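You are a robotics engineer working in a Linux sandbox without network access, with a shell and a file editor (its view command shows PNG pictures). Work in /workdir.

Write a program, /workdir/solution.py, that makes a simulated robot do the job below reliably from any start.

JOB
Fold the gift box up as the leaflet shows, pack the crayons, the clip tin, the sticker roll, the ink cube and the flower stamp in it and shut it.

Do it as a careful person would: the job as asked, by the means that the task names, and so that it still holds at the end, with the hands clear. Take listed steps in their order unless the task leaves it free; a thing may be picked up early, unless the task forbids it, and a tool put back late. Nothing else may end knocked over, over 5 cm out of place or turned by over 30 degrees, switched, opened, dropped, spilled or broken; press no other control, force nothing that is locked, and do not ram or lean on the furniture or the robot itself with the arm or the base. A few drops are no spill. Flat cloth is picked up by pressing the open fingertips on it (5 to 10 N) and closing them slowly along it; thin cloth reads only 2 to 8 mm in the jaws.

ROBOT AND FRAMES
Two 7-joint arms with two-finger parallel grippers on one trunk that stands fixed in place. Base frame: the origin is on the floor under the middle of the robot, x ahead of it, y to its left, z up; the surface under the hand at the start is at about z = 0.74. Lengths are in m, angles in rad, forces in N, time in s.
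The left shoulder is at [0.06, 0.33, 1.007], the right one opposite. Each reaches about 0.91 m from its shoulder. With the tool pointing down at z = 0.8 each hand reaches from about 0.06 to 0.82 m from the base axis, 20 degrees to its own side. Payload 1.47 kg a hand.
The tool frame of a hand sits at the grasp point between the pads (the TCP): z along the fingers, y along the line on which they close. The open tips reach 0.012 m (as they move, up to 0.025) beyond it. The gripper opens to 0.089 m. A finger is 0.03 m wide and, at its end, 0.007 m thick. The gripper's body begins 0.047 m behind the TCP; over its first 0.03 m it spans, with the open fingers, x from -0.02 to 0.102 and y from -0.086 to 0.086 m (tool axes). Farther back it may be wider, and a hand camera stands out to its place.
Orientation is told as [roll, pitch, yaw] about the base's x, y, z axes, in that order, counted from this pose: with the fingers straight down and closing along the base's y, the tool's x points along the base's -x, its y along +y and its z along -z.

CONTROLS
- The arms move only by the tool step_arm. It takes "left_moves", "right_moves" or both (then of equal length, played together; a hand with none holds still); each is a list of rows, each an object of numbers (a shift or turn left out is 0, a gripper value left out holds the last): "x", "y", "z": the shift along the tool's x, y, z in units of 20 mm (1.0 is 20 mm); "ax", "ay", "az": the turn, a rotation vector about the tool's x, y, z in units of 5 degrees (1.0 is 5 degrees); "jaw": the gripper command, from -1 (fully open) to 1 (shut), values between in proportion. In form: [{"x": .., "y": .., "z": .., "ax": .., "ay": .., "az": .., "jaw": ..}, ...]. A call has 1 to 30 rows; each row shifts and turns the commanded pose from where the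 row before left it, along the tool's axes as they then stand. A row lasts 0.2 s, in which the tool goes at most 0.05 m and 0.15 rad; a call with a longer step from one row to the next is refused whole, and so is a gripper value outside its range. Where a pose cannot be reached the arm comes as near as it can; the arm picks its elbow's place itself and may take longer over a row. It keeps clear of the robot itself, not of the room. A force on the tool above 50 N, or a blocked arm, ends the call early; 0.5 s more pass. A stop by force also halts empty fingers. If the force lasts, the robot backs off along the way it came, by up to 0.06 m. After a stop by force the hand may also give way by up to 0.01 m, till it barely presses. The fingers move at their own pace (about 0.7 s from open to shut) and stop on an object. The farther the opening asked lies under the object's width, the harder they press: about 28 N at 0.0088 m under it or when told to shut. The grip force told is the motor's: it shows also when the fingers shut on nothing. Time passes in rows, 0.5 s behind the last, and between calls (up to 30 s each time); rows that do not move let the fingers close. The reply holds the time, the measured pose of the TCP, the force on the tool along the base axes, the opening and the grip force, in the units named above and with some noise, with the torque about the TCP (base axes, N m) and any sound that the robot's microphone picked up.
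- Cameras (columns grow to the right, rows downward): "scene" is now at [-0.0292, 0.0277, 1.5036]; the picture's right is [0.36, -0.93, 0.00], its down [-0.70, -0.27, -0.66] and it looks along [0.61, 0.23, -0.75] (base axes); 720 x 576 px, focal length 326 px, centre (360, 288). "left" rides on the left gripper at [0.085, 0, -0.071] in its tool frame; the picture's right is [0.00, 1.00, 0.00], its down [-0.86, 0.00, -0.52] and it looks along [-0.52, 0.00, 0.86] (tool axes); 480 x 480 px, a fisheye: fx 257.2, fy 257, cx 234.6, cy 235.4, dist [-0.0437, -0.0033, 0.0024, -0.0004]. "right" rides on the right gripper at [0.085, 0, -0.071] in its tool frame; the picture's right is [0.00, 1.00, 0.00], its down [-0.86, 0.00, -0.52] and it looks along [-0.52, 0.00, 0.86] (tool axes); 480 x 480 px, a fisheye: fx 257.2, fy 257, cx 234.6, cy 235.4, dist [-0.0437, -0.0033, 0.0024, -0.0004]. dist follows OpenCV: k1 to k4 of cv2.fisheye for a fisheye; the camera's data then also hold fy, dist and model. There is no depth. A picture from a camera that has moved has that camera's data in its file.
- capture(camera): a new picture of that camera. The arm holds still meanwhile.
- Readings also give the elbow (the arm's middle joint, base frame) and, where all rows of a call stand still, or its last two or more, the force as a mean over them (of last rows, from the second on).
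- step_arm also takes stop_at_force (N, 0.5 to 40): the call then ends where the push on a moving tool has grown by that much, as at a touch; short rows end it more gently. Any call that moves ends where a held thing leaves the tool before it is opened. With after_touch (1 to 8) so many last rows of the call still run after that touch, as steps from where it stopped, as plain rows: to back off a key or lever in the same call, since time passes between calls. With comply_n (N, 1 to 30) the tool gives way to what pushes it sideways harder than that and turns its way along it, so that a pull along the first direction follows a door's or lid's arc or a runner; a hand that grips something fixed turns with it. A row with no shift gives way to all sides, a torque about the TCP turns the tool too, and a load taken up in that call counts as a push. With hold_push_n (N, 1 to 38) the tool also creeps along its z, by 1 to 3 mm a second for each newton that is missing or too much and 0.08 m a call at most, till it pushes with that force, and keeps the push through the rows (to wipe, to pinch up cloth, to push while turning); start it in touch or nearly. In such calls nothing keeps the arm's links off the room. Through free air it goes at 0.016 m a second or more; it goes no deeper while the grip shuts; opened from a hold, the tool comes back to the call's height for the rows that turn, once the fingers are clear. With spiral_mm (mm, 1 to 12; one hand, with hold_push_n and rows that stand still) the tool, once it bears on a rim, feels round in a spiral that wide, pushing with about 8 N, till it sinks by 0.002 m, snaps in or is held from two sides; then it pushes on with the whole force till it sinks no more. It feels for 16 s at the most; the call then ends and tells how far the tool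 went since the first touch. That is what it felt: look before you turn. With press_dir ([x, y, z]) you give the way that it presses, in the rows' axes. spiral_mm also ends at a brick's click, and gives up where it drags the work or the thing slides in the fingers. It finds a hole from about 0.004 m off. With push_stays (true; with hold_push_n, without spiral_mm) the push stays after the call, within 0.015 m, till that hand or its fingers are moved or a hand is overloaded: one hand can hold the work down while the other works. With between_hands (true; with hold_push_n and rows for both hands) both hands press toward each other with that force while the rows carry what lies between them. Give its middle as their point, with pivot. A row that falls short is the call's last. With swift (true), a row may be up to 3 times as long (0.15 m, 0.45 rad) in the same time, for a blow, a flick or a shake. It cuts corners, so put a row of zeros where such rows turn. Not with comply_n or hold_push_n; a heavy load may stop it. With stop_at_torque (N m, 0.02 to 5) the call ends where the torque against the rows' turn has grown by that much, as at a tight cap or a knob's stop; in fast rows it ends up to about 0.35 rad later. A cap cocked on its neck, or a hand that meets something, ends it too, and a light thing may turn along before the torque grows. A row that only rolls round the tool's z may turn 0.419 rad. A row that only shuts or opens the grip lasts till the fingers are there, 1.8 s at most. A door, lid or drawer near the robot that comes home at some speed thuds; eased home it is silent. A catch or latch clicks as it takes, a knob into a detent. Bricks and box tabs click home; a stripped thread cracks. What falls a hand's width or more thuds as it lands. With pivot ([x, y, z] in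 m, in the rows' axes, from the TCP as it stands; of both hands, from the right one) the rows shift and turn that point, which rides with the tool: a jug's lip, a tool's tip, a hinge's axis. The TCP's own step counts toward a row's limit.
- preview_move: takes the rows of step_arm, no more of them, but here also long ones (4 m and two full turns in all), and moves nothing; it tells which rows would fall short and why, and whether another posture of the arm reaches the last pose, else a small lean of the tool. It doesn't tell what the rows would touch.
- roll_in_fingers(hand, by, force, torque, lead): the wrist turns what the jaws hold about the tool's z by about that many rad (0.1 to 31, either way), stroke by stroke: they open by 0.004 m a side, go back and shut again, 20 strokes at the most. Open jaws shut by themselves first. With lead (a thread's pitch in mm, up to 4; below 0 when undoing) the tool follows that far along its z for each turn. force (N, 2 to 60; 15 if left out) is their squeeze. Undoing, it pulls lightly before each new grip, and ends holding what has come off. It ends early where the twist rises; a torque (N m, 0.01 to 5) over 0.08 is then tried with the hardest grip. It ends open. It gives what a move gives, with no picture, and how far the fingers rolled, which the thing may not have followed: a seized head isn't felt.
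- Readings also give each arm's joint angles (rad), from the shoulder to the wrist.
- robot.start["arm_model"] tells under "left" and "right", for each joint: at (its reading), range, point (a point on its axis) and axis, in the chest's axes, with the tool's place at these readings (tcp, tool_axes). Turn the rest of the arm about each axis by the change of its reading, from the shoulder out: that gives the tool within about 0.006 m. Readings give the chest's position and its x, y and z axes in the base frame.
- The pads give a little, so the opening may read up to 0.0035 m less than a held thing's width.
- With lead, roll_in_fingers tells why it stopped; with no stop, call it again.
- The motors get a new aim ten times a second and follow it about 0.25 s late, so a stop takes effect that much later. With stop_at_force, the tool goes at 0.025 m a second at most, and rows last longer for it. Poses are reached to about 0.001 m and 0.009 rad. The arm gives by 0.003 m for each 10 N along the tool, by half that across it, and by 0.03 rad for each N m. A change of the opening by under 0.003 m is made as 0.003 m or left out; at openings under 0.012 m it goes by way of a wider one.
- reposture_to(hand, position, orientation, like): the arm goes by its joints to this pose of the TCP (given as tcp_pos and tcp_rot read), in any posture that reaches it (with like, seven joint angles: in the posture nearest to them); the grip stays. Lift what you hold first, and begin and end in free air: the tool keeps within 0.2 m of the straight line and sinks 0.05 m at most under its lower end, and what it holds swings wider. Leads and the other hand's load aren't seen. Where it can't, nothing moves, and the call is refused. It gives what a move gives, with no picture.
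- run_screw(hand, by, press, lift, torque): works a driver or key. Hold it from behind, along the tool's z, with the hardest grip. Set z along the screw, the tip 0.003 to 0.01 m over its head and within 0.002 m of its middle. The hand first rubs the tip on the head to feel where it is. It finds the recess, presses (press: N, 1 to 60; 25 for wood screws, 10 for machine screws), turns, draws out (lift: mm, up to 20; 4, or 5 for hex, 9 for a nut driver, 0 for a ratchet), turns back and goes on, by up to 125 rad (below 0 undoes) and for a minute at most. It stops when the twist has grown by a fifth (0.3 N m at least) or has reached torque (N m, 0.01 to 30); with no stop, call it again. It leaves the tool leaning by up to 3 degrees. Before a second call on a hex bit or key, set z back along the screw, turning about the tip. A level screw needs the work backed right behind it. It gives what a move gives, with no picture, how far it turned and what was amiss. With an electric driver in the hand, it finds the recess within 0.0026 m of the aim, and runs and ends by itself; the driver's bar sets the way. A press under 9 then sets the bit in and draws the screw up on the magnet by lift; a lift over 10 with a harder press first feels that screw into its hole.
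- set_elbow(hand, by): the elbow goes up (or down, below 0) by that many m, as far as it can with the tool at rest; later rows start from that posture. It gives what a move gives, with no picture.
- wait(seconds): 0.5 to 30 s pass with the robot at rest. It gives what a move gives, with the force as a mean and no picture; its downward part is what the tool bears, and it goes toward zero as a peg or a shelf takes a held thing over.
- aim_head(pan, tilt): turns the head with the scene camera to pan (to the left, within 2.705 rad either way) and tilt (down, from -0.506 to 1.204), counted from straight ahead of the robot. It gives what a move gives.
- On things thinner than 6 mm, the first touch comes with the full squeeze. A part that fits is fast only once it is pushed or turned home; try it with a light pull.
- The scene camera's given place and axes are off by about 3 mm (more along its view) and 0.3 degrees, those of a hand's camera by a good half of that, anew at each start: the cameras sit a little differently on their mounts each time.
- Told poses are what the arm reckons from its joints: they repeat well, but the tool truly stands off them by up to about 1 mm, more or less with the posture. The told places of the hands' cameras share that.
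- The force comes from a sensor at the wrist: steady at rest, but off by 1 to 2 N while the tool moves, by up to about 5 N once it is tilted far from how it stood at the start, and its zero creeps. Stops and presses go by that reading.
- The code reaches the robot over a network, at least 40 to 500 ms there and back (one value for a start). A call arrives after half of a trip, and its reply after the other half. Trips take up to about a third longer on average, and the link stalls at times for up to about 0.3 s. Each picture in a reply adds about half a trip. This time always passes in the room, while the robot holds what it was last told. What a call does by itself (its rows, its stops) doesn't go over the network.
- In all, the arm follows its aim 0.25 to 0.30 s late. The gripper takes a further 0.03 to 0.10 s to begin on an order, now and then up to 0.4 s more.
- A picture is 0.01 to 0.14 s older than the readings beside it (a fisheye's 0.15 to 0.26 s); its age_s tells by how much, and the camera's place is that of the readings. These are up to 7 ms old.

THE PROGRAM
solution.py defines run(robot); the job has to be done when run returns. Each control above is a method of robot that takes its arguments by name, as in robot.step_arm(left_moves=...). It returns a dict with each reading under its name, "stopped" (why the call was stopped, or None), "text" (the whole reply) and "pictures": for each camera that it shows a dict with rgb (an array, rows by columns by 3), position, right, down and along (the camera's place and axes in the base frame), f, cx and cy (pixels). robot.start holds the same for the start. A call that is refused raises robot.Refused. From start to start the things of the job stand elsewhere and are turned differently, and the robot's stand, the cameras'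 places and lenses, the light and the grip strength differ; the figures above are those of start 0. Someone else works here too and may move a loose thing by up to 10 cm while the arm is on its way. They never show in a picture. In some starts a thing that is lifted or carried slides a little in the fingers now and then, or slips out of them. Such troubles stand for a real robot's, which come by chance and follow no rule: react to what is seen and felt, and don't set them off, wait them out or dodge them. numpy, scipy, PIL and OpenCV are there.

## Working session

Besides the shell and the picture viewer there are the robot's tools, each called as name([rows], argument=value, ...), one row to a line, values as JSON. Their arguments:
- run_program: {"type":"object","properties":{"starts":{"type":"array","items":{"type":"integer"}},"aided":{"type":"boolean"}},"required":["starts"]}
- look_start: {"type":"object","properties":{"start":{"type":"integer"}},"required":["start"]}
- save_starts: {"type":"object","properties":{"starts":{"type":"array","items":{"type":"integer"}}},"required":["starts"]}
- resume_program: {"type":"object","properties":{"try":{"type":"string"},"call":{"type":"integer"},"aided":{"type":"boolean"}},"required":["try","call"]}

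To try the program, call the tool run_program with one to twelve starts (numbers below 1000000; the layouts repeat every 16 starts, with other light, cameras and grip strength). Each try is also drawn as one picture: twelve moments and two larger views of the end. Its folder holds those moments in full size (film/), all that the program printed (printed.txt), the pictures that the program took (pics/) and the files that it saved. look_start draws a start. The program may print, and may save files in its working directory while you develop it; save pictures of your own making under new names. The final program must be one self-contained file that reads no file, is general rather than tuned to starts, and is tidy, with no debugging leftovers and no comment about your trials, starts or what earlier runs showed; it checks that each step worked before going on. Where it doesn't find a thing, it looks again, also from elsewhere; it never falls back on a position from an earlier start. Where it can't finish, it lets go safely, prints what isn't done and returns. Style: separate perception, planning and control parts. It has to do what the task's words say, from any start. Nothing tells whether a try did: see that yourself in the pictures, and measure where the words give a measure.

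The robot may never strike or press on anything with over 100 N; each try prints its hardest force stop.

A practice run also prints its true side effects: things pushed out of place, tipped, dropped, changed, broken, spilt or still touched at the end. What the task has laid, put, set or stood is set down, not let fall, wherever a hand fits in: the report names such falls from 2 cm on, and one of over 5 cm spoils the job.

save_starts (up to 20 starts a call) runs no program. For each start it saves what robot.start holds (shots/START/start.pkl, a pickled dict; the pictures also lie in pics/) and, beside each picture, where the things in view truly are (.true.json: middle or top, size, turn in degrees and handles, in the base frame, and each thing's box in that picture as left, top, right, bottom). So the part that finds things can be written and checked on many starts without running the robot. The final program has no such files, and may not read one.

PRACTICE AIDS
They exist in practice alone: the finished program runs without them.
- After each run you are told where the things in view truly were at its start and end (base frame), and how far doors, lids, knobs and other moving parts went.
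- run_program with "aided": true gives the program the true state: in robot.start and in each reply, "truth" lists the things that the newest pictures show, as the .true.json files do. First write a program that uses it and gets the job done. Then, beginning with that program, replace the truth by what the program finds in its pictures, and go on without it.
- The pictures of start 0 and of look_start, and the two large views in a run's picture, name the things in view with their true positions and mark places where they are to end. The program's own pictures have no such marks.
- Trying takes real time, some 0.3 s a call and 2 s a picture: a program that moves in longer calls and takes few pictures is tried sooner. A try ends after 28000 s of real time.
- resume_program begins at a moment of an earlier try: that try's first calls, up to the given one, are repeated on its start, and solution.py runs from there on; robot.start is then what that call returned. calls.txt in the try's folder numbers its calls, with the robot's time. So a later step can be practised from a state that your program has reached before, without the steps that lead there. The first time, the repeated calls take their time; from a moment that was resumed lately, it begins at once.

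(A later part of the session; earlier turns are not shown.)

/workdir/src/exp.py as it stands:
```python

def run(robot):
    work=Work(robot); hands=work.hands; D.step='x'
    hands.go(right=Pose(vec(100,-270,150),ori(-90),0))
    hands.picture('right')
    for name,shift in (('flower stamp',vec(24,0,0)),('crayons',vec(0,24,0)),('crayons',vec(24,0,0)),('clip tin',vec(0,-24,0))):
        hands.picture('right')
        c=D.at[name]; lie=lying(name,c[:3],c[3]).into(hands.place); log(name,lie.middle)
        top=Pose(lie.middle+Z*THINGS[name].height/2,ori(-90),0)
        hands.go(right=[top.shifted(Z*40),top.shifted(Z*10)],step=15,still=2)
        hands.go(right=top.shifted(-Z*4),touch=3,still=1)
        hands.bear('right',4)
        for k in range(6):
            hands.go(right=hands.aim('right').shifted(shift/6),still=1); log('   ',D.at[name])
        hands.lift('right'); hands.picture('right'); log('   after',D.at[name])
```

```bash
cd /workdir; ls; ls src; wc -l src/*.py; cat build.sh
```

```text
build.sh
core.py
e1.py
e10.py
e11.py
e12.py
e13.py
e14.py
e15.py
e16.py
e2.py
e3.py
e4.py
e5.py
e6.py
e7.py
e8.py
e9.py
kin.py
last.sh
lg.sh
lib0.py
mk.sh
pics
pk.sh
pr.sh
runs
shots
solution.py
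src
src_c10
src_c9
start0
steps.py
tmp
tools_sheet.py
dbg.py
exp.py
p0_geometry.py
p1_see.py
p2_plan.py
p3_hands.py
p4_steps.py
p5_pack.py
p6_run.py
  122 src/dbg.py
   15 src/exp.py
  266 src/p0_geometry.py
  380 src/p1_see.py
  213 src/p2_plan.py
  187 src/p3_hands.py
  520 src/p4_steps.py
  177 src/p5_pack.py
   42 src/p6_run.py
 1922 total
#!/bin/bash
# ./build.sh final | ./build.sh [truth=0/1] [stop_at] [resume glob]
cd /workdir; cat src/p[0-6]_*.py > solution.py
if [ "$1" != final ]; then printf '\nUSE_TRUTH=%s; STOP_AT=%s; RESUME="%s"\n' "${1:-0}" "${2:-99}" "${3:-*}" >> solution.py; cat src/dbg.py >> solution.py; [ -f src/exp.py ] && cat src/exp.py >> solution.py; fi
python3 -m pyflakes solution.py 2>/dev/null | head; python3 -c "compile(open('/workdir/solution.py').read(),'s','exec')"
```

```bash
cd /workdir; cat src/p0_geometry.py src/p2_plan.py
```

```text
"""Fold the gift box, pack the five things in it and shut it.

Parts: geometry, perception, planning, control (the hands, then the steps of the job), run.
Lengths are in mm, angles in degrees, forces in N. The table frame is the base frame lifted to
the table top. The box frame lies under the middle of the box's floor, with u toward the lid,
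v to the left and z up.
"""
import contextlib
import functools
import itertools
import re
from collections import namedtuple

import cv2
import numpy as np
from scipy import ndimage
from scipy.optimize import least_squares
from scipy.spatial.transform import Rotation

# ======================================================================================
# Geometry
# ======================================================================================

U, V, Z = np.eye(3)
TABLE_TOP = np.array([0.0, 0.0, 740.0])
TOOL_DOWN = np.diag([-1.0, 1.0, -1.0])
SIDE = {"left": 1, "right": -1}
OTHER = {"left": "right", "right": "left"}
YAW_FROM = {"left": -35, "right": -315}

CARD = 2.8
SKIN = CARD / 2
HALF_DEPTH, HALF_WIDTH = 71.6, 91.6
WALL, EAR_HINGE = 42.9, 68.3
LID_LENGTH, LID_HALF_WIDTH = 132.5, 87.7
FRONT_HINGE = -U * HALF_DEPTH + Z * SKIN
BACK_HINGE = U * HALF_DEPTH + Z * SKIN


class Failed(Exception):
    """A step did not work."""


def vec(*values):
    return np.array(values, float)


def sind(angle):
    return np.sin(np.radians(angle))


def cosd(angle):
    return np.cos(np.radians(angle))


def wrap(angle, period=360):
    return (angle + period / 2) % period - period / 2


def turn(axis, angle):
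    return Rotation.from_rotvec(axis * np.radians(angle)).as_matrix()


def ori(yaw=0.0, roll=0.0, pitch=0.0):
    """Tool axes: turned by yaw, then leaned; roll points the fingers to +v, pitch to -u."""
    return turn(V, pitch) @ turn(U, roll) @ turn(Z, yaw) @ TOOL_DOWN


def attitude(hand, axes):
    """The tool's lean about x and y, and its yaw as counted within that wrist's range."""
    axis = np.cross(-Z, axes[:, 2])
    lean = axis * np.degrees(np.arctan2(np.linalg.norm(axis), -axes[2, 2])) / max(np.linalg.norm(axis), 1e-12)
    upright = turn(lean, -1) @ axes @ TOOL_DOWN
    yaw = np.degrees(np.arctan2(upright[1, 0], upright[0, 0]))
    return vec(*lean[:2], (yaw - YAW_FROM[hand]) % 360 + YAW_FROM[hand])


def polar(hinge, out, angle, along, off=0.0):
    """Point of a panel that lay toward `out` and is raised by `angle`, `off` from its middle."""
    return (hinge + (out * cosd(angle) + Z * sind(angle)) * along
            + (Z * cosd(angle) - out * sind(angle)) * off)


def placed(points, place):
    """Box-frame points in the table frame, for a box at (x, y, yaw) or an array of such."""
    x, y, yaw = (np.asarray(place, float)[..., i, None] for i in range(3))
    u, v, z = np.asarray(points, float).T
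    c, s = cosd(yaw), sind(yaw)
    return np.stack([x + c * u - s * v, y + s * u + c * v, z + 0 * x], -1)


def relative(place, frame):
    """A table-frame (x, y, yaw) as seen from a box at `frame`."""
    return turn(Z, -frame[2]) @ (place - frame)


def near(place, other, shift, twist):
    return np.hypot(*(place - other)[:2]) < shift and abs(place[2] - other[2]) < twist


# A panel's corners are those of the flat blank; the edge from the last to the first is its hinge.
Panel = namedtuple("Panel", "parent out corners")


def blank_panels():
    def across(*half):
        return [(u, -v) for u, v in half] + list(half[::-1])

    panels = {
        "floor": Panel(None, U, across((-71.6, 91.6), (71.6, 91.6))),
        "front": Panel("floor", -U, across((-71.6, 91.5), (-114.8, 91.5))),
        "rim": Panel("front", -U, across((-114.8, 88.3), (-121.3, 88.3))),
        "inner": Panel("rim", -U, across((-121.3, 88.3), (-163, 86), (-163, 66), (-166, 64),
                                         (-166, 35), (-163, 33))),
        "back": Panel("floor", U, across((71.6, 91.5), (114.5, 91.5))),
        "lid": Panel("back", U, across((114.5, 87.7), (243, 87.7), (247, 81))),
        "tuck": Panel("lid", U, across((247, 81), (282, 70))),
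    }
    for hand, s in SIDE.items():
        for name, parent, out, corners in (
            (" side", "floor", V * s, [(-68.3, 91.6), (-68.3, 134.5), (68.3, 134.5), (68.3, 91.6)]),
            (" front ear", hand + " side", -U,
             [(-68.3, 94.5), (-124.5, 94.5), (-124.5, 122.5), (-103, 132.5), (-68.3, 132.5)]),
            (" back ear", hand + " side", U,
             [(68.3, 94.5), (118.5, 94.5), (118.5, 122.5), (98, 132.5), (68.3, 132.5)]),
            (" wing", "lid", V * s, [(120, 87.7), (126, 100), (139, 111), (158, 122), (226, 122), (238, 87.7)]),
        ):
            panels[hand + name] = Panel(parent, out, [(u, v * s) for u, v in corners])
    return panels


PANELS = blank_panels()


def rim_points(name, spacing=5.0):
    """Points along a flat panel's edges, the outward direction at each, and which lie on a crease."""
    corners = np.c_[PANELS[name].corners, np.full(len(PANELS[name].corners), SKIN)]
    ends = np.roll(corners, -1, axis=0)
    sense = np.sign(np.cross(corners, ends)[:, 2].sum())
    points, outs = [], []
    for a, b in zip(corners, ends):
        length = np.linalg.norm(b - a)
        count = max(1, round(length / spacing))
        points += [a + (b - a) * (i + 0.5) / count for i in range(count)]
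        outs += [np.cross(b - a, Z) * sense / length] * count
    points, creased = np.array(points), np.zeros(len(points), bool)
    for other, panel in PANELS.items():
        if name in (other, panel.parent):
            low, high = np.sort([panel.corners[0], panel.corners[-1]], axis=0)
            creased |= ((points[:, :2] > low - 0.5) & (points[:, :2] < high + 0.5)).all(1)
    return points, np.array(outs), creased


RIMS = {name: rim_points(name) for name in PANELS}


def panel_frames(folds):
    """(rotation, shift) that takes each panel from the flat blank to the box frame."""
    frames = {"floor": (np.eye(3), np.zeros(3))}
    for name, panel in PANELS.items():
        if panel.parent:
            rotation, shift = frames[panel.parent]
            hinge = vec(*panel.corners[0], SKIN)
            fold = turn(np.cross(panel.out, Z), folds.get(name, 0.0))
            frames[name] = rotation @ fold, rotation @ (hinge - fold @ hinge) + shift
    return frames


class Box:
    """What is known of the box: its place (x, y, yaw), the angle of each fold, and how well seen."""

    def __init__(self, place, folds=()):
        self.place, self.folds, self.support = vec(*place), dict(folds), {}

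    def angle(self, name):
        return self.folds.get(name, 0.0)

    def with_folds(self, folds):
        return Box(self.place, {**self.folds, **folds})

    def points(self, flat_points=None):
        """Table-frame places of points given per panel on the flat blank; by default all edges."""
        frames = panel_frames(self.folds)
        flat_points = flat_points or {name: rim[0] for name, rim in RIMS.items()}
        return placed(np.vstack([p @ frames[n][0].T + frames[n][1] for n, p in flat_points.items()]), self.place)


class Pose(namedtuple("Pose", "tip axes opening", defaults=(None, None))):
    """The point midway between the fingertips, the tool's axes and the opening; None keeps the last."""

    def shifted(self, by):
        return self._replace(tip=self.tip + by)

    def backed(self, distance):
        return self.shifted(-self.axes[:, 2] * distance)

    def opened(self, opening):
        return self._replace(opening=opening)

    def swung(self, rotation, centre):
        return Pose(rotation @ (self.tip - centre) + centre, rotation @ self.axes, self.opening)

    def into(self, place):
        """This pose of the table frame as seen from a box at `place`."""
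        return self.shifted(-vec(*place[:2], 0)).swung(turn(Z, -place[2]), 0)

    def out_of(self, place):
        return self.swung(turn(Z, place[2]), 0).shifted(vec(*place[:2], 0))


def pad_at(point, axes, opening, facing):
    """The pose that puts the tip of the pad which looks toward `facing` at `point`."""
    across = axes[:, 1] * (1 if axes[:, 1] @ facing < 0 else -1)
    return Pose(point - across * opening / 2, axes, opening)


def tip_drop(axes, opening=0.0):
    """How far the fingertips' lowest corner lies under their middle."""
    return abs(axes[2, 0]) * 15.6 + abs(axes[2, 1]) * (4.6 + opening / 2)


# The things in packing order. `coloured` is how far the colour mostly reaches down from the top, and
# `symmetry` the turn after which a thing is the same to grip.
Thing = namedtuple("Thing", "length width height coloured round symmetry")
THINGS = {
    "crayons": Thing(70, 38, 18, 18, False, 180),
    "clip tin": Thing(46, 46, 18, 5, True, 15),
    "sticker roll": Thing(40, 40, 19, 19, True, 15),
    "ink cube": Thing(34, 34, 19, 9, False, 90),
    "flower stamp": Thing(32, 32, 20, 20, False, 90),
}
FLOOR = 3.5
RAYS = np.c_[cosd(np.arange(0, 360, 11.25)), sind(np.arange(0, 360, 11.25))]


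class Lie(namedtuple("Lie", "name middle axes")):
    """How a thing lies: its middle, and its axes along its length, its width and toward its top."""

    def ring(self, depth=0.0, scale=1.0):
        """Points round the thing, `depth` under its top."""
        thing = THINGS[self.name]
        rays = RAYS if thing.round else RAYS / np.abs(RAYS).max(1, keepdims=True)
        points = np.c_[rays * [thing.length, thing.width] * scale / 2, np.full(len(rays), thing.height / 2 - depth)]
        return self.middle + points @ self.axes.T

    def points(self):
        return np.vstack([self.ring(), self.ring(THINGS[self.name].height), self.ring(scale=0.6)])

    def tilt(self):
        return np.degrees(np.arccos(min(abs(self.axes[2, 2]), 1)))

    def moved(self, start, end):
        """Where the thing comes to lie when it is carried from one pose to another."""
        rotation = end.axes @ start.axes.T
        return Lie(self.name, end.tip + rotation @ (self.middle - start.tip), rotation @ self.axes)

    def into(self, place):
        return Lie(self.name, *Pose(self.middle, self.axes).into(place)[:2])

    def out_of(self, place):
        return Lie(self.name, *Pose(self.middle, self.axes).out_of(place)[:2])


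def lying(name, point, yaw=0.0):
    """The thing flat on the tray or on the box's floor at this point."""
    return Lie(name, vec(*point[:2], FLOOR + THINGS[name].height / 2), turn(Z, yaw))

# ======================================================================================
# Planning
# ======================================================================================

SHOULDER = {"left": vec(60, 330, 267), "right": vec(60, -330, 267)}
WRIST_BACK, WRIST_ASIDE = 271.0, 76.0
ARM_FOLDED, ARM_STRETCHED = 134.0, 649.0
WRIST_TURN = 356.0


def blank_outline():
    """Points round the flat blank and along its middle."""
    points = Box((0, 0, 0)).points()
    outer = points[(np.abs(points[:, 1]) > 105) | (np.abs(points[:, 0] - 60) > 190)][::4]
    return np.vstack([outer, np.outer(range(-80, 221, 60), U)])


def flat(*points):
    return np.c_[points, np.zeros(len(points))]


# In the box's frame: what must lie on the table, and the room that the left hand takes beside the box.
FOOTING = flat((-75, 92), (-75, -92), (0, 160), (0, -160), (282, 0))
LEFT_ROOM = flat((-110, 320), (-50, 320), (10, 320), (60, 310), (95, 270), (130, 230), (155, 195), (0, 200), (80, 200))
BLANK = blank_outline()
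WALLS_AND_LID = np.vstack([BLANK[BLANK[:, 0] > 120], flat(*itertools.product(range(-90, 91, 45), (-115, 0, 115)))])

# For each stage of the job, the room that it takes and the poses that are hardest to reach.
Stage = namedtuple("Stage", "room left right")
SIDES_STAGE = Stage(
    np.vstack([BLANK, LEFT_ROOM, flat(*((u, -160) for u in range(-90, 91, 30)), (-120, -140), (120, -140))]),
    [Pose(vec(-114, 95, 8), ori(0, -10))], [Pose(vec(93, -91, 103), ori())])
FRONT_STAGE = Stage(
    np.vstack([WALLS_AND_LID, LEFT_ROOM, flat((-166, -90), (-166, 90), (-215, 0))]),
    [Pose(vec(-67, 58, 43), ori(180, -30))], [Pose(vec(-180, 6, 57), ori(90, 24, -28)), Pose(vec(-61, 0, 12), ori(90, 14, 8))])
LID_STAGE = Stage(
    np.vstack([WALLS_AND_LID, LEFT_ROOM, flat((195, -140), (175, 160), (235, 115), (295, 70))]),
    [Pose(vec(-72, 48, 20), ori(-90, -22, -12)), Pose(vec(250, 0, 220), ori(90, -8))],
    [Pose(vec(113, -116, 138), turn(Z, 60) @ ori(90, 20)), Pose(vec(46, -70, 140), turn(Z, -125) @ ori(-90, 20)),
     Pose(vec(-32, 50, 60), ori(-180, 0, -14))])


def wrist_offset(hand, pose, place):
    """From the shoulder to the wrist, and the tool's axis, for a box at `place` (or at each of many)."""
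    wrist, ahead = np.moveaxis(placed([pose.backed(WRIST_BACK).tip, pose.backed(WRIST_BACK - 1).tip], place), -2, 0)
    return wrist - SHOULDER[hand], ahead - wrist


def reach_margin(hand, pose, place):
    """By how much the arm's length allows this pose."""
    offset, axis = wrist_offset(hand, pose, place)
    along = (offset * axis).sum(-1)
    distance = np.hypot(np.sqrt((offset ** 2).sum(-1) - along ** 2) - WRIST_ASIDE, along)
    return np.minimum(ARM_STRETCHED - distance, distance - ARM_FOLDED)


def wrist_turn(pose, place):
    """How far the right arm's last joint is turned from its lower end in this pose."""
    offset, _ = wrist_offset("right", pose, place)
    return np.degrees(np.arctan2(offset[..., 1], offset[..., 0])) - attitude("right", pose.axes)[2] - place[..., 2]


def place_margin(table, stage, places):
    """The least spare room, to other things, the table's edge and the arms' reach, of a box at these places."""
    margins = [table.read(table.room, placed(stage.room, places)).min(-1),
               table.read(table.edge, placed(FOOTING, places)).min(-1) + 5]
    margins += [reach_margin(hand, pose, places) - 5 for hand in SIDE for pose in getattr(stage, hand)]
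    margins += [3 * (WRIST_TURN - wrist_turn(pose, places)) for pose in stage.right]
    return np.min(margins, 0)


def choose_place(table, stage, start):
    """The best place for the box in this stage of the job, not needlessly far from `start`."""
    places = np.array(list(itertools.product(range(340, 580, 6), range(-40, 380, 6), range(-15, 16, 3))), float)
    margin = place_margin(table, stage, places)
    way = np.linalg.norm((places - start) * [1, 1, 2], axis=1)
    return places[np.argmax(np.minimum(margin, 30) + 0.1 * margin - 0.25 * np.abs(places[:, 2]) - 0.08 * way)]


def slide_route(table, start, goal):
    """Places by way of which the blank slides from start to goal, keeping off other things."""
    detours = np.array(list(itertools.product(range(-60, 61, 15), range(-60, 61, 15), (-12, -6, 0, 6, 12))), float)
    vias = (start + goal) / 2 + detours
    share = np.linspace(0.2, 1, 5)[:, None, None]
    route = np.concatenate([start + (vias - start) * share, goal + (vias - goal) * share])
    room = table.read(table.room, placed(BLANK, route)).min(-1)
    footing = table.read(table.edge, placed(FOOTING[2:], route)).min(-1) - 20
    cost = np.clip(20 - np.minimum(room, footing), 0, None).sum(0) + 0.1 * np.linalg.norm(detours * [1, 1, 3], axis=1)
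    return [vias[cost.argmin()], goal]


def slide_grips(places):
    """Poses, in the box's frame, from which both hands reach its side flaps at all these places."""
    grips = {}
    for hand, side in SIDE.items():
        options = []
        for u, roll, pitch in itertools.product((0, -30, -50), (8, 16, 25, 33), (0, -10, -20)):
            axes = turn(Z, -places[0][2]) @ ori(10 + 10 * side, -roll * side, pitch)
            pose = Pose(vec(u, 114 * side, CARD + tip_drop(axes)), axes, 0)
            margin = reach_margin(hand, pose.shifted(Z * 35), np.array(places)).min()
            options.append((min(margin, 40) + 0.2 * u + 0.5 * pitch - 0.3 * abs(roll - 20 + 6 * side), pose))
        grips[hand] = max(options, key=lambda option: option[0])[1]
    return grips


# Where each thing goes in the box: u, v and yaw.
SPOTS = {
    "crayons": (25, -43, -90),
    "clip tin": (23, 25, 0),
    "sticker roll": (-29, 49, 0),
    "ink cube": (-29, -5, 0),
    "flower stamp": (-29, -54, 0),
}
GRIP_HEIGHT = 6.0
Transfer = namedtuple("Transfer", "pick put")


def at_spot(lie):
    """Whether a thing lies in the box so that it leaves room for the others, the tuck and the wings."""
    points, due = lie.points(), lying(lie.name, SPOTS[lie.name], SPOTS[lie.name][2]).points()
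    return (points.min(0) > due.min(0) - [7, 7, 12]).all() and (points.max(0) < due.max(0) + [8, 7, 9]).all()


def hand_clearance(pose, points):
    """The distance of the nearest of these points from the hand's fingers, body and camera."""
    x, y, z = ((points - pose.tip) @ pose.axes).T
    y, back = np.abs(y) - pose.opening / 2, -z
    finger = np.max([np.abs(x) - 15, -y, y - 7 - 0.3 * back, -back], 0)
    body = np.max([np.abs(x) - 20, y - 42, 59 - back], 0)
    camera = np.max([-x, x - 102, y + pose.opening / 2 - 40, 59 - back], 0)
    over_table = pose.backed(59).tip[2] + min(102 * pose.axes[2, 0], 0) - 86 * abs(pose.axes[2, 1]) - 15
    return min(np.min([finger, body, camera]), over_table)


def vantages(point, box):
    """Three poses in reach from which the right hand's camera sees round this point of the box's frame."""
    poses = []
    for yaw in (-135, -45, -205):
        options = [Pose(vec(min(point[0], 60) + u, point[1] + v, 150), ori(yaw, 10), 89.0)
                   for u, v in itertools.product((0, -40, 40, -80), repeat=2)]
        poses.append(max(options, key=lambda p: min(reach_margin("right", p, box.place), 25)
                         - np.linalg.norm((p.tip - point)[:2]) / 10))
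    return poses


def grasps(lie):
    """Ways to take a thing: what speaks against each, the hand's pose, and its lean against the level thing."""
    thing = THINGS[lie.name]
    *tilt, heading = attitude("right", lie.axes @ (TOOL_DOWN if lie.axes[2, 2] > 0 else np.eye(3)))
    for share, lean, yaw, offset, gap in itertools.product(
            (0, 0.5, 1) if lie.tilt() > 12 else (0,), (0, 7, -7, 14, -14, 21, -21), range(0, 360, thing.symmetry),
            (0, 12, -12) if thing.length > 50 else (0,), (18, 10)):
        level = turn(vec(*tilt, 0), share) @ ori(heading + yaw)
        axes = level @ turn(V, lean)
        tip = lie.middle + level @ vec(offset, 0, thing.height / 2 - GRIP_HEIGHT - 8 * sind(abs(lean)))
        tip[2] = max(tip[2], FLOOR + 4 + tip_drop(axes, thing.width + gap))
        askew = np.degrees(np.arcsin(min(abs(axes[:, 1] @ lie.axes[:, 2]), 1)))
        cost = abs(lean) + abs(offset) + (18 - gap) + lie.tilt() * (0.2 * share + 0.8 * (share - 1) ** 2) + askew / 2
        yield cost, Pose(tip, axes, thing.width + gap), lean


def settled(put, lie, pick):
    """`put` shifted so that the thing, taken at `pick`, stands on the box's floor at its spot."""
    held = lie.moved(pick, put)
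    return put.shifted(vec(*SPOTS[lie.name][:2] - held.middle[:2], CARD - held.points()[:, 2].min()))


def plan_transfer(lie, obstacles, box):
    """How to take the thing and set it down at its spot, clear of these points."""
    def spare_reach(pose, rise):
        usable = 5 < wrist_turn(pose, box.place) < 300
        return reach_margin("right", pose.shifted(Z * rise), box.place) if usable else -np.inf

    def crowding(pose, least):
        clearance = hand_clearance(pose, obstacles)
        return max(0, least + 5 - clearance) + 8 * max(0, least - clearance) + 20 * max(0, -clearance)

    thing, spot, best = THINGS[lie.name], SPOTS[lie.name], (np.inf, None)
    for cost, pick, lean in sorted(grasps(lie), key=lambda grasp: grasp[0]):
        if cost > best[0]:
            break
        pick_yaw = attitude("right", pick.axes)[2]
        cost += abs(pick_yaw) / 30 + crowding(pick, 3)
        for yaw in range(spot[2], spot[2] + 360, max(thing.symmetry, 45)) if cost < best[0] else ():
            put = settled(Pose(np.zeros(3), ori(yaw) @ turn(V, lean), thing.width + 6), lie, pick)
            reach = min(spare_reach(pick, 65), spare_reach(put, 55))
            total = (cost + 1.5 * max(0, 20 - reach) + crowding(put, 2)
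                     + abs(pick_yaw - attitude("right", put.axes)[2]) / 30)
            if reach > 2 and total < best[0]:
                best = total, Transfer(pick, put)
    if best[1] is None:
        raise Failed(f"the hand cannot reach the {lie.name}")
    return best[1]


def way_clear(lie, pick, obstacles, box, table):
    """If the fingers have no room at `pick`, a shift of the thing that gives them some; else None."""
    def room(shift):
        return min(hand_clearance(pick.shifted(shift), obstacles), 12)

    def merit(shift):
        way = np.vstack([lie.ring() + shift * share for share in (0.25, 0.5, 0.75, 1)])
        gap = np.linalg.norm(way[:, None, :2] - low[:, :2], axis=2).min()
        rim = table.read(table.room, placed([lie.middle, *lie.ring() + shift], box.place))
        return (room(shift) + 3 * min(gap, 5) + min((rim * np.sign(rim[0])).min(), 10) - np.linalg.norm(shift) / 10
                + min(reach_margin("right", pick.shifted(shift + Z * 65), box.place), 10))

    if room(0) > 2.5 or lie.tilt() > 12:
        return None
    low = obstacles[obstacles[:, 2] < 50]
    best = max((vec(*ray, 0) * length for ray in RAYS[::2] for length in (15, 30, 45)), key=merit)
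    return best if room(best) > room(0) + 3 else None
```

```bash
cd /workdir; cat src/p5_pack.py src/p6_run.py; cat src/exp.py
```

```text
# ---- Packing ----

HOVER, CARRY, CROSS = 65.0, 29.0, 49.0
SEARCH_PLACES = flat((0, -240), (0, -110), (0, 10), (-110, -200), (110, -200), (0, -360))


def look_round(work, name, place):
    """Look at a place from two or three sides: the thing if the views agree on it, and each view's matches."""
    point, views, matches = lying(name, place).into(work.box.place).middle, [], []
    for pose in vantages(point, work.box):
        views.append(work.view(pose))
        matches.append(find_thing(views[-1], name, place, 200, work.box))
        found = triangulate(matches, work.box)
        if found or len(views) == 2 and not any(matches):
            break
    work.hands.set_right_elbow()
    if abs(point[0]) < HALF_DEPTH and abs(point[1]) < HALF_WIDTH:
        work.believe(measure_box(views, work.box) or work.box)
    for other, last in work.things.items():
        if other != name:
            seen = triangulate([find_thing(view, other, last.middle, 120, work.box) for view in views[:2]], work.box)
            work.things[other] = seen.lie if seen else last
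    return found, sum(matches, [])


def locate(work, name):
    """See how the thing lies; if it is not where it was, look all round."""
    places = list(placed(SEARCH_PLACES, work.box.place))
    for place in [work.things[name].middle] + places if name in work.things else places:
        for _ in range(2):
            found, matches = look_round(work, name, place)
            if found and np.linalg.norm((found.lie.middle - place)[:2]) < 80:
                work.things[name] = found.lie
                return found.lie.into(work.box.place)
            if not matches:
                break
            place = (found or min(matches, key=lambda m: m.misfit)).lie.middle
    raise Failed(f"no picture shows the {name}")


def draw_clear(hands, lie, pick, shift):
    """Put the shut fingertips on the thing and draw it along."""
    top = Pose(lie.middle + Z * (THINGS[lie.name].height / 2 + tip_drop(pick.axes)), pick.axes, 0)
    hands.go(right=[top.shifted(Z * 40), top.shifted(Z * 10)], step=15, still=2)
    hands.go(right=top.shifted(-Z * 4), touch=3, still=1)
    hands.bear("right", 3)
    hands.go(right=hands.aim("right").shifted(shift), touch=12, still=1)
    hands.lift("right")


def reach_for(work, name):
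    """Bring the open fingers round the thing, looking on the way whether it still lies there."""
    def still_there(tolerance):
        return overhang(work.view(), work.things[name]) < tolerance + lie.tilt() / 10

    hands = work.hands
    for count in range(5):
        lie = locate(work, name)
        others = [other.into(work.box.place).points() for other in work.things.values() if other.name != name]
        obstacles = np.vstack([Box((0, 0, 0), work.box.folds).points(), *others, *work.bumps])
        pick, put = plan_transfer(lie, obstacles, work.box)
        hands.go(right=pick.shifted(Z * HOVER), still=1)
        if not still_there(5):
            continue
        shift = way_clear(lie, pick, obstacles, work.box, work.table) if count < 3 else None
        if shift is not None:
            draw_clear(hands, lie, pick, shift)
            continue
        hands.go(right=pick.shifted(Z * 28), still=1)
        if hands.go(right=pick, touch=8, still=1):
            pick = hands.pose("right").shifted(Z * 0.5)
        if still_there(5):
            if pick.tip[2] < lie.middle[2] + 4 + lie.tilt() / 6:
                return pick, settled(put, lie, pick)
            work.bumps.append(pick.tip + np.outer((1, -1), pick.axes[:, 1]) * (pick.opening / 2 + 4))
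        hands.go(right=[pick.shifted(Z * 15), pick.shifted(Z * HOVER)])
    raise Failed(f"the fingers do not get round the {name}")


def carry(work, name, pick, put):
    """Take the thing, carry it low, and bring it down on the box's floor."""
    def check_grip():
        hands.expect_grip("right", width - 7, width + 4, "the " + name)

    hands, width = work.hands, THINGS[name].width
    hands.go(right=[pick.opened(width + 2), pick.opened(width - 9)], still=2)
    check_grip()
    hands.carrying, held = True, put.opened(width - 9)
    gate = held.shifted(V * (-HALF_WIDTH - 55 - put.tip[1]))
    if pick.tip[1] < gate.tip[1]:
        route = [Pose(pick.tip + Z * CARRY), gate.shifted(Z * CARRY), gate.shifted(Z * CROSS)]
    else:
        route = [Pose(pick.tip + Z * CROSS)]
    hands.go(right=route + [held.shifted(Z * CROSS)], step=25, still=1)
    check_grip()
    box = measure_box([work.view()], work.box)
    if box and not near(box.place, work.box.place, 5, 3):
        work.believe(box)
    hands.go(right=[held.shifted(Z * CROSS), held.shifted(Z * 26)], still=1)
    hands.go(right=Pose(vec(*put.tip[:2], CARD + 2 + tip_drop(put.axes))), touch=4, still=1)


def set_down(work, name, opening):
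    """Lower what the right hand still holds till it stands, open the fingers and rise."""
    hands, pose = work.hands, work.hands.pose("right")
    if hands.carrying:
        hands.carrying, work.things[name] = False, lying(name, pose.out_of(hands.place).tip)
        if pose.tip[2] > CARD + GRIP_HEIGHT + 7 and hands.opening("right") > pose.opening + 2:
            hands.go(right=Pose(pose.tip * [1, 1, 0] + Z * GRIP_HEIGHT), touch=3, still=1)
    down = hands.pose("right").opened(max(opening, hands.opening("right")))
    hands.go(right=[down] * 3 + [down.shifted(Z * 15), Pose(down.tip * [1, 1, 0] + Z * (HOVER + 30))])


def pack(work, name):
    pick, put = reach_for(work, name)
    try:
        carry(work, name, pick, put)
    finally:
        set_down(work, name, put.opening)
    work.bumps.clear()
    if not at_spot(locate(work, name)):
        raise Failed(f"the {name} did not come to lie flat at the right place")


# ---- Shutting ----

def on_lid(back, lid, along):
    return polar(polar(BACK_HINGE, U, back, WALL), U, back + lid, along, -SKIN)


def shut(work):
    """Push the lid over from behind, while the right hand guides the tuck in behind the front wall."""
    def guide(u, z, lean):
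        axes = turn(V, -lean) @ ori(0, 18)
        return Pose(vec(u, 0, z + tip_drop(ori(0, 18), 24)) + axes[:, 0] * 15, axes, 24)

    def behind(back):
        return pad_at(on_lid(back, 0, LID_LENGTH) + vec(8, 0, -22), ori(90, -8), 0, U)

    def pushing(lid, along, lean, opening=68):
        axes, outward = turn(V, lean) @ ori(90), polar(0, U, 90 + lid, 0, -1)
        return pad_at(on_lid(90, lid, along) + outward * max(0, -7 * axes[:, 1] @ outward), axes, opening, U)

    def astride(lid, force):
        lean = np.degrees(np.arccos((74 - on_lid(90, lid, 62)[0]) / 68))
        return pushing(lid, 62, lean).shifted(-give @ Z * force)

    hands = work.hands
    waiting, first = guide(-74, 22, 18), behind(min(work.box.angle("back"), 40) - 5)
    hands.reposture("left")
    hands.go(right=[Pose(vec(-60, -130, 130)), waiting.backed(70)])
    hands.go(right=[waiting.shifted(-U * 8), waiting], ease=True)
    hands.go(left=first.shifted(vec(25, 0, 140)))
    hands.go(left=first.shifted(U * 25))
    hands.call("set_elbow", hand="left", by=0.15)
    hands.go(left=[first] + [behind(back) for back in range(40, 91, 5)], step=20)
    marks = (0, 20, 35, 50, 58, 64)
    hands.go(left=[pushing(lid, np.interp(lid, marks, (108, 105, 88, 68, 60, 56)),
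                           np.interp(lid, marks, (5, 12, 20, 26, 29, 29)), min(68, 3.4 * lid)) for lid in range(4, 65, 4)],
             step=20)
    give = hands.give("left")
    hands.go(left=astride(64, 3), step=4, still=1)
    hands.go(right=[guide(-92, 35, 15), guide(-94, 92, 5), guide(-86, 92, 5)], step=20)
    hands.go(right=[guide(u, z, 5) for u, z in ((-77, 83), (-67, 75), (-57, 70), (-49, 68))], step=6, still=1)
    for lid, force, u, z in ((69, 4, -53, 58), (74, 5, -57, 50), (78, 6, -60, 49), (81, 6, -62, 49)):
        hands.go(left=astride(lid, force), right=guide(u, z, 5), step=4, still=1)
    hands.go(right=[guide(-80, 55, 10), guide(-90, 110, 10)])
    hands.go(left=[astride(85, 7), astride(85, 7), astride(90, 8)], step=4, still=2)
    off = astride(90, 0)
    hands.go(left=[off, off.shifted(vec(5, 0, 8)), off.shifted(vec(25, 0, 70))], step=15)
    hands.go(left=Pose(vec(40, 220, 230), ori(60, -10)), right=FROM_FRONT)
    work.box.folds.update({"tuck": 88, "left wing": 90, "right wing": 90})
    work.look([FROM_FRONT, FROM_SIDE], {"back": 89, "lid": 92})
    if work.box.angle("back") + work.box.angle("lid") < 176:
        raise Failed("the lid does not stay shut")


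# ======================================================================================
# Run
# ======================================================================================

# Each step with the folds to measure anew before it is tried again, and the number of tries.
Step = namedtuple("Step", "task action folds tries")
STEPS = [
    Step("lay the box out", lay_out, None, 3),
    Step("crease the side flaps", crease_sides, ["left side", "right side"], 3),
    Step("fold the side walls up", fold_sides, ["left side", "right side"], 3),
    Step("fold the left ears in", fold_left_ears, ["left side", *ears("left")], 3),
    Step("fold the right ears in", fold_right_ears, ["right side", *ears("right")], 3),
    Step("fold and latch the front wall", fold_front, ["front"], 1),
    Step("fold back wall, wings and tuck", fold_lid, ["back"], 1),
    *(Step(f"pack the {name}", functools.partial(pack, name=name), [], 5) for name in THINGS),
    Step("shut the lid", shut, ["back", "lid"], 1),
]


def attempt(work, step):
    """Do the step; after a mishap let go, look at the box and try again. Tells whether it worked."""
    for count in range(step.tries):
        try:
            if count and step.folds is not None:
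                work.look([FROM_TOP, FROM_SIDE], {name: work.box.angle(name) for name in step.folds})
            step.action(work)
            return True
        except (Failed, work.hands.robot.Refused) as trouble:
            print(f"Trouble while trying to {step.task}: {trouble}.")
            work.withdraw()
    return False


def run(robot):
    work = Work(robot)
    for index, step in enumerate(STEPS):
        if not attempt(work, step):
            print("Not done:", "; ".join(step.task for step in STEPS[index:]) + ".")
            return
    print("The box is folded, packed and shut.")

def run(robot):
    work=Work(robot); hands=work.hands; D.step='x'
    hands.go(right=Pose(vec(100,-270,150),ori(-90),0))
    hands.picture('right')
    for name,shift in (('flower stamp',vec(24,0,0)),('crayons',vec(0,24,0)),('crayons',vec(24,0,0)),('clip tin',vec(0,-24,0))):
        hands.picture('right')
        c=D.at[name]; lie=lying(name,c[:3],c[3]).into(hands.place); log(name,lie.middle)
        top=Pose(lie.middle+Z*THINGS[name].height/2,ori(-90),0)
        hands.go(right=[top.shifted(Z*40),top.shifted(Z*10)],step=15,still=2)
        hands.go(right=top.shifted(-Z*4),touch=3,still=1)
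        hands.bear('right',4)
        for k in range(6):
            hands.go(right=hands.aim('right').shifted(shift/6),still=1); log('   ',D.at[name])
        hands.lift('right'); hands.picture('right'); log('   after',D.at[name])
```

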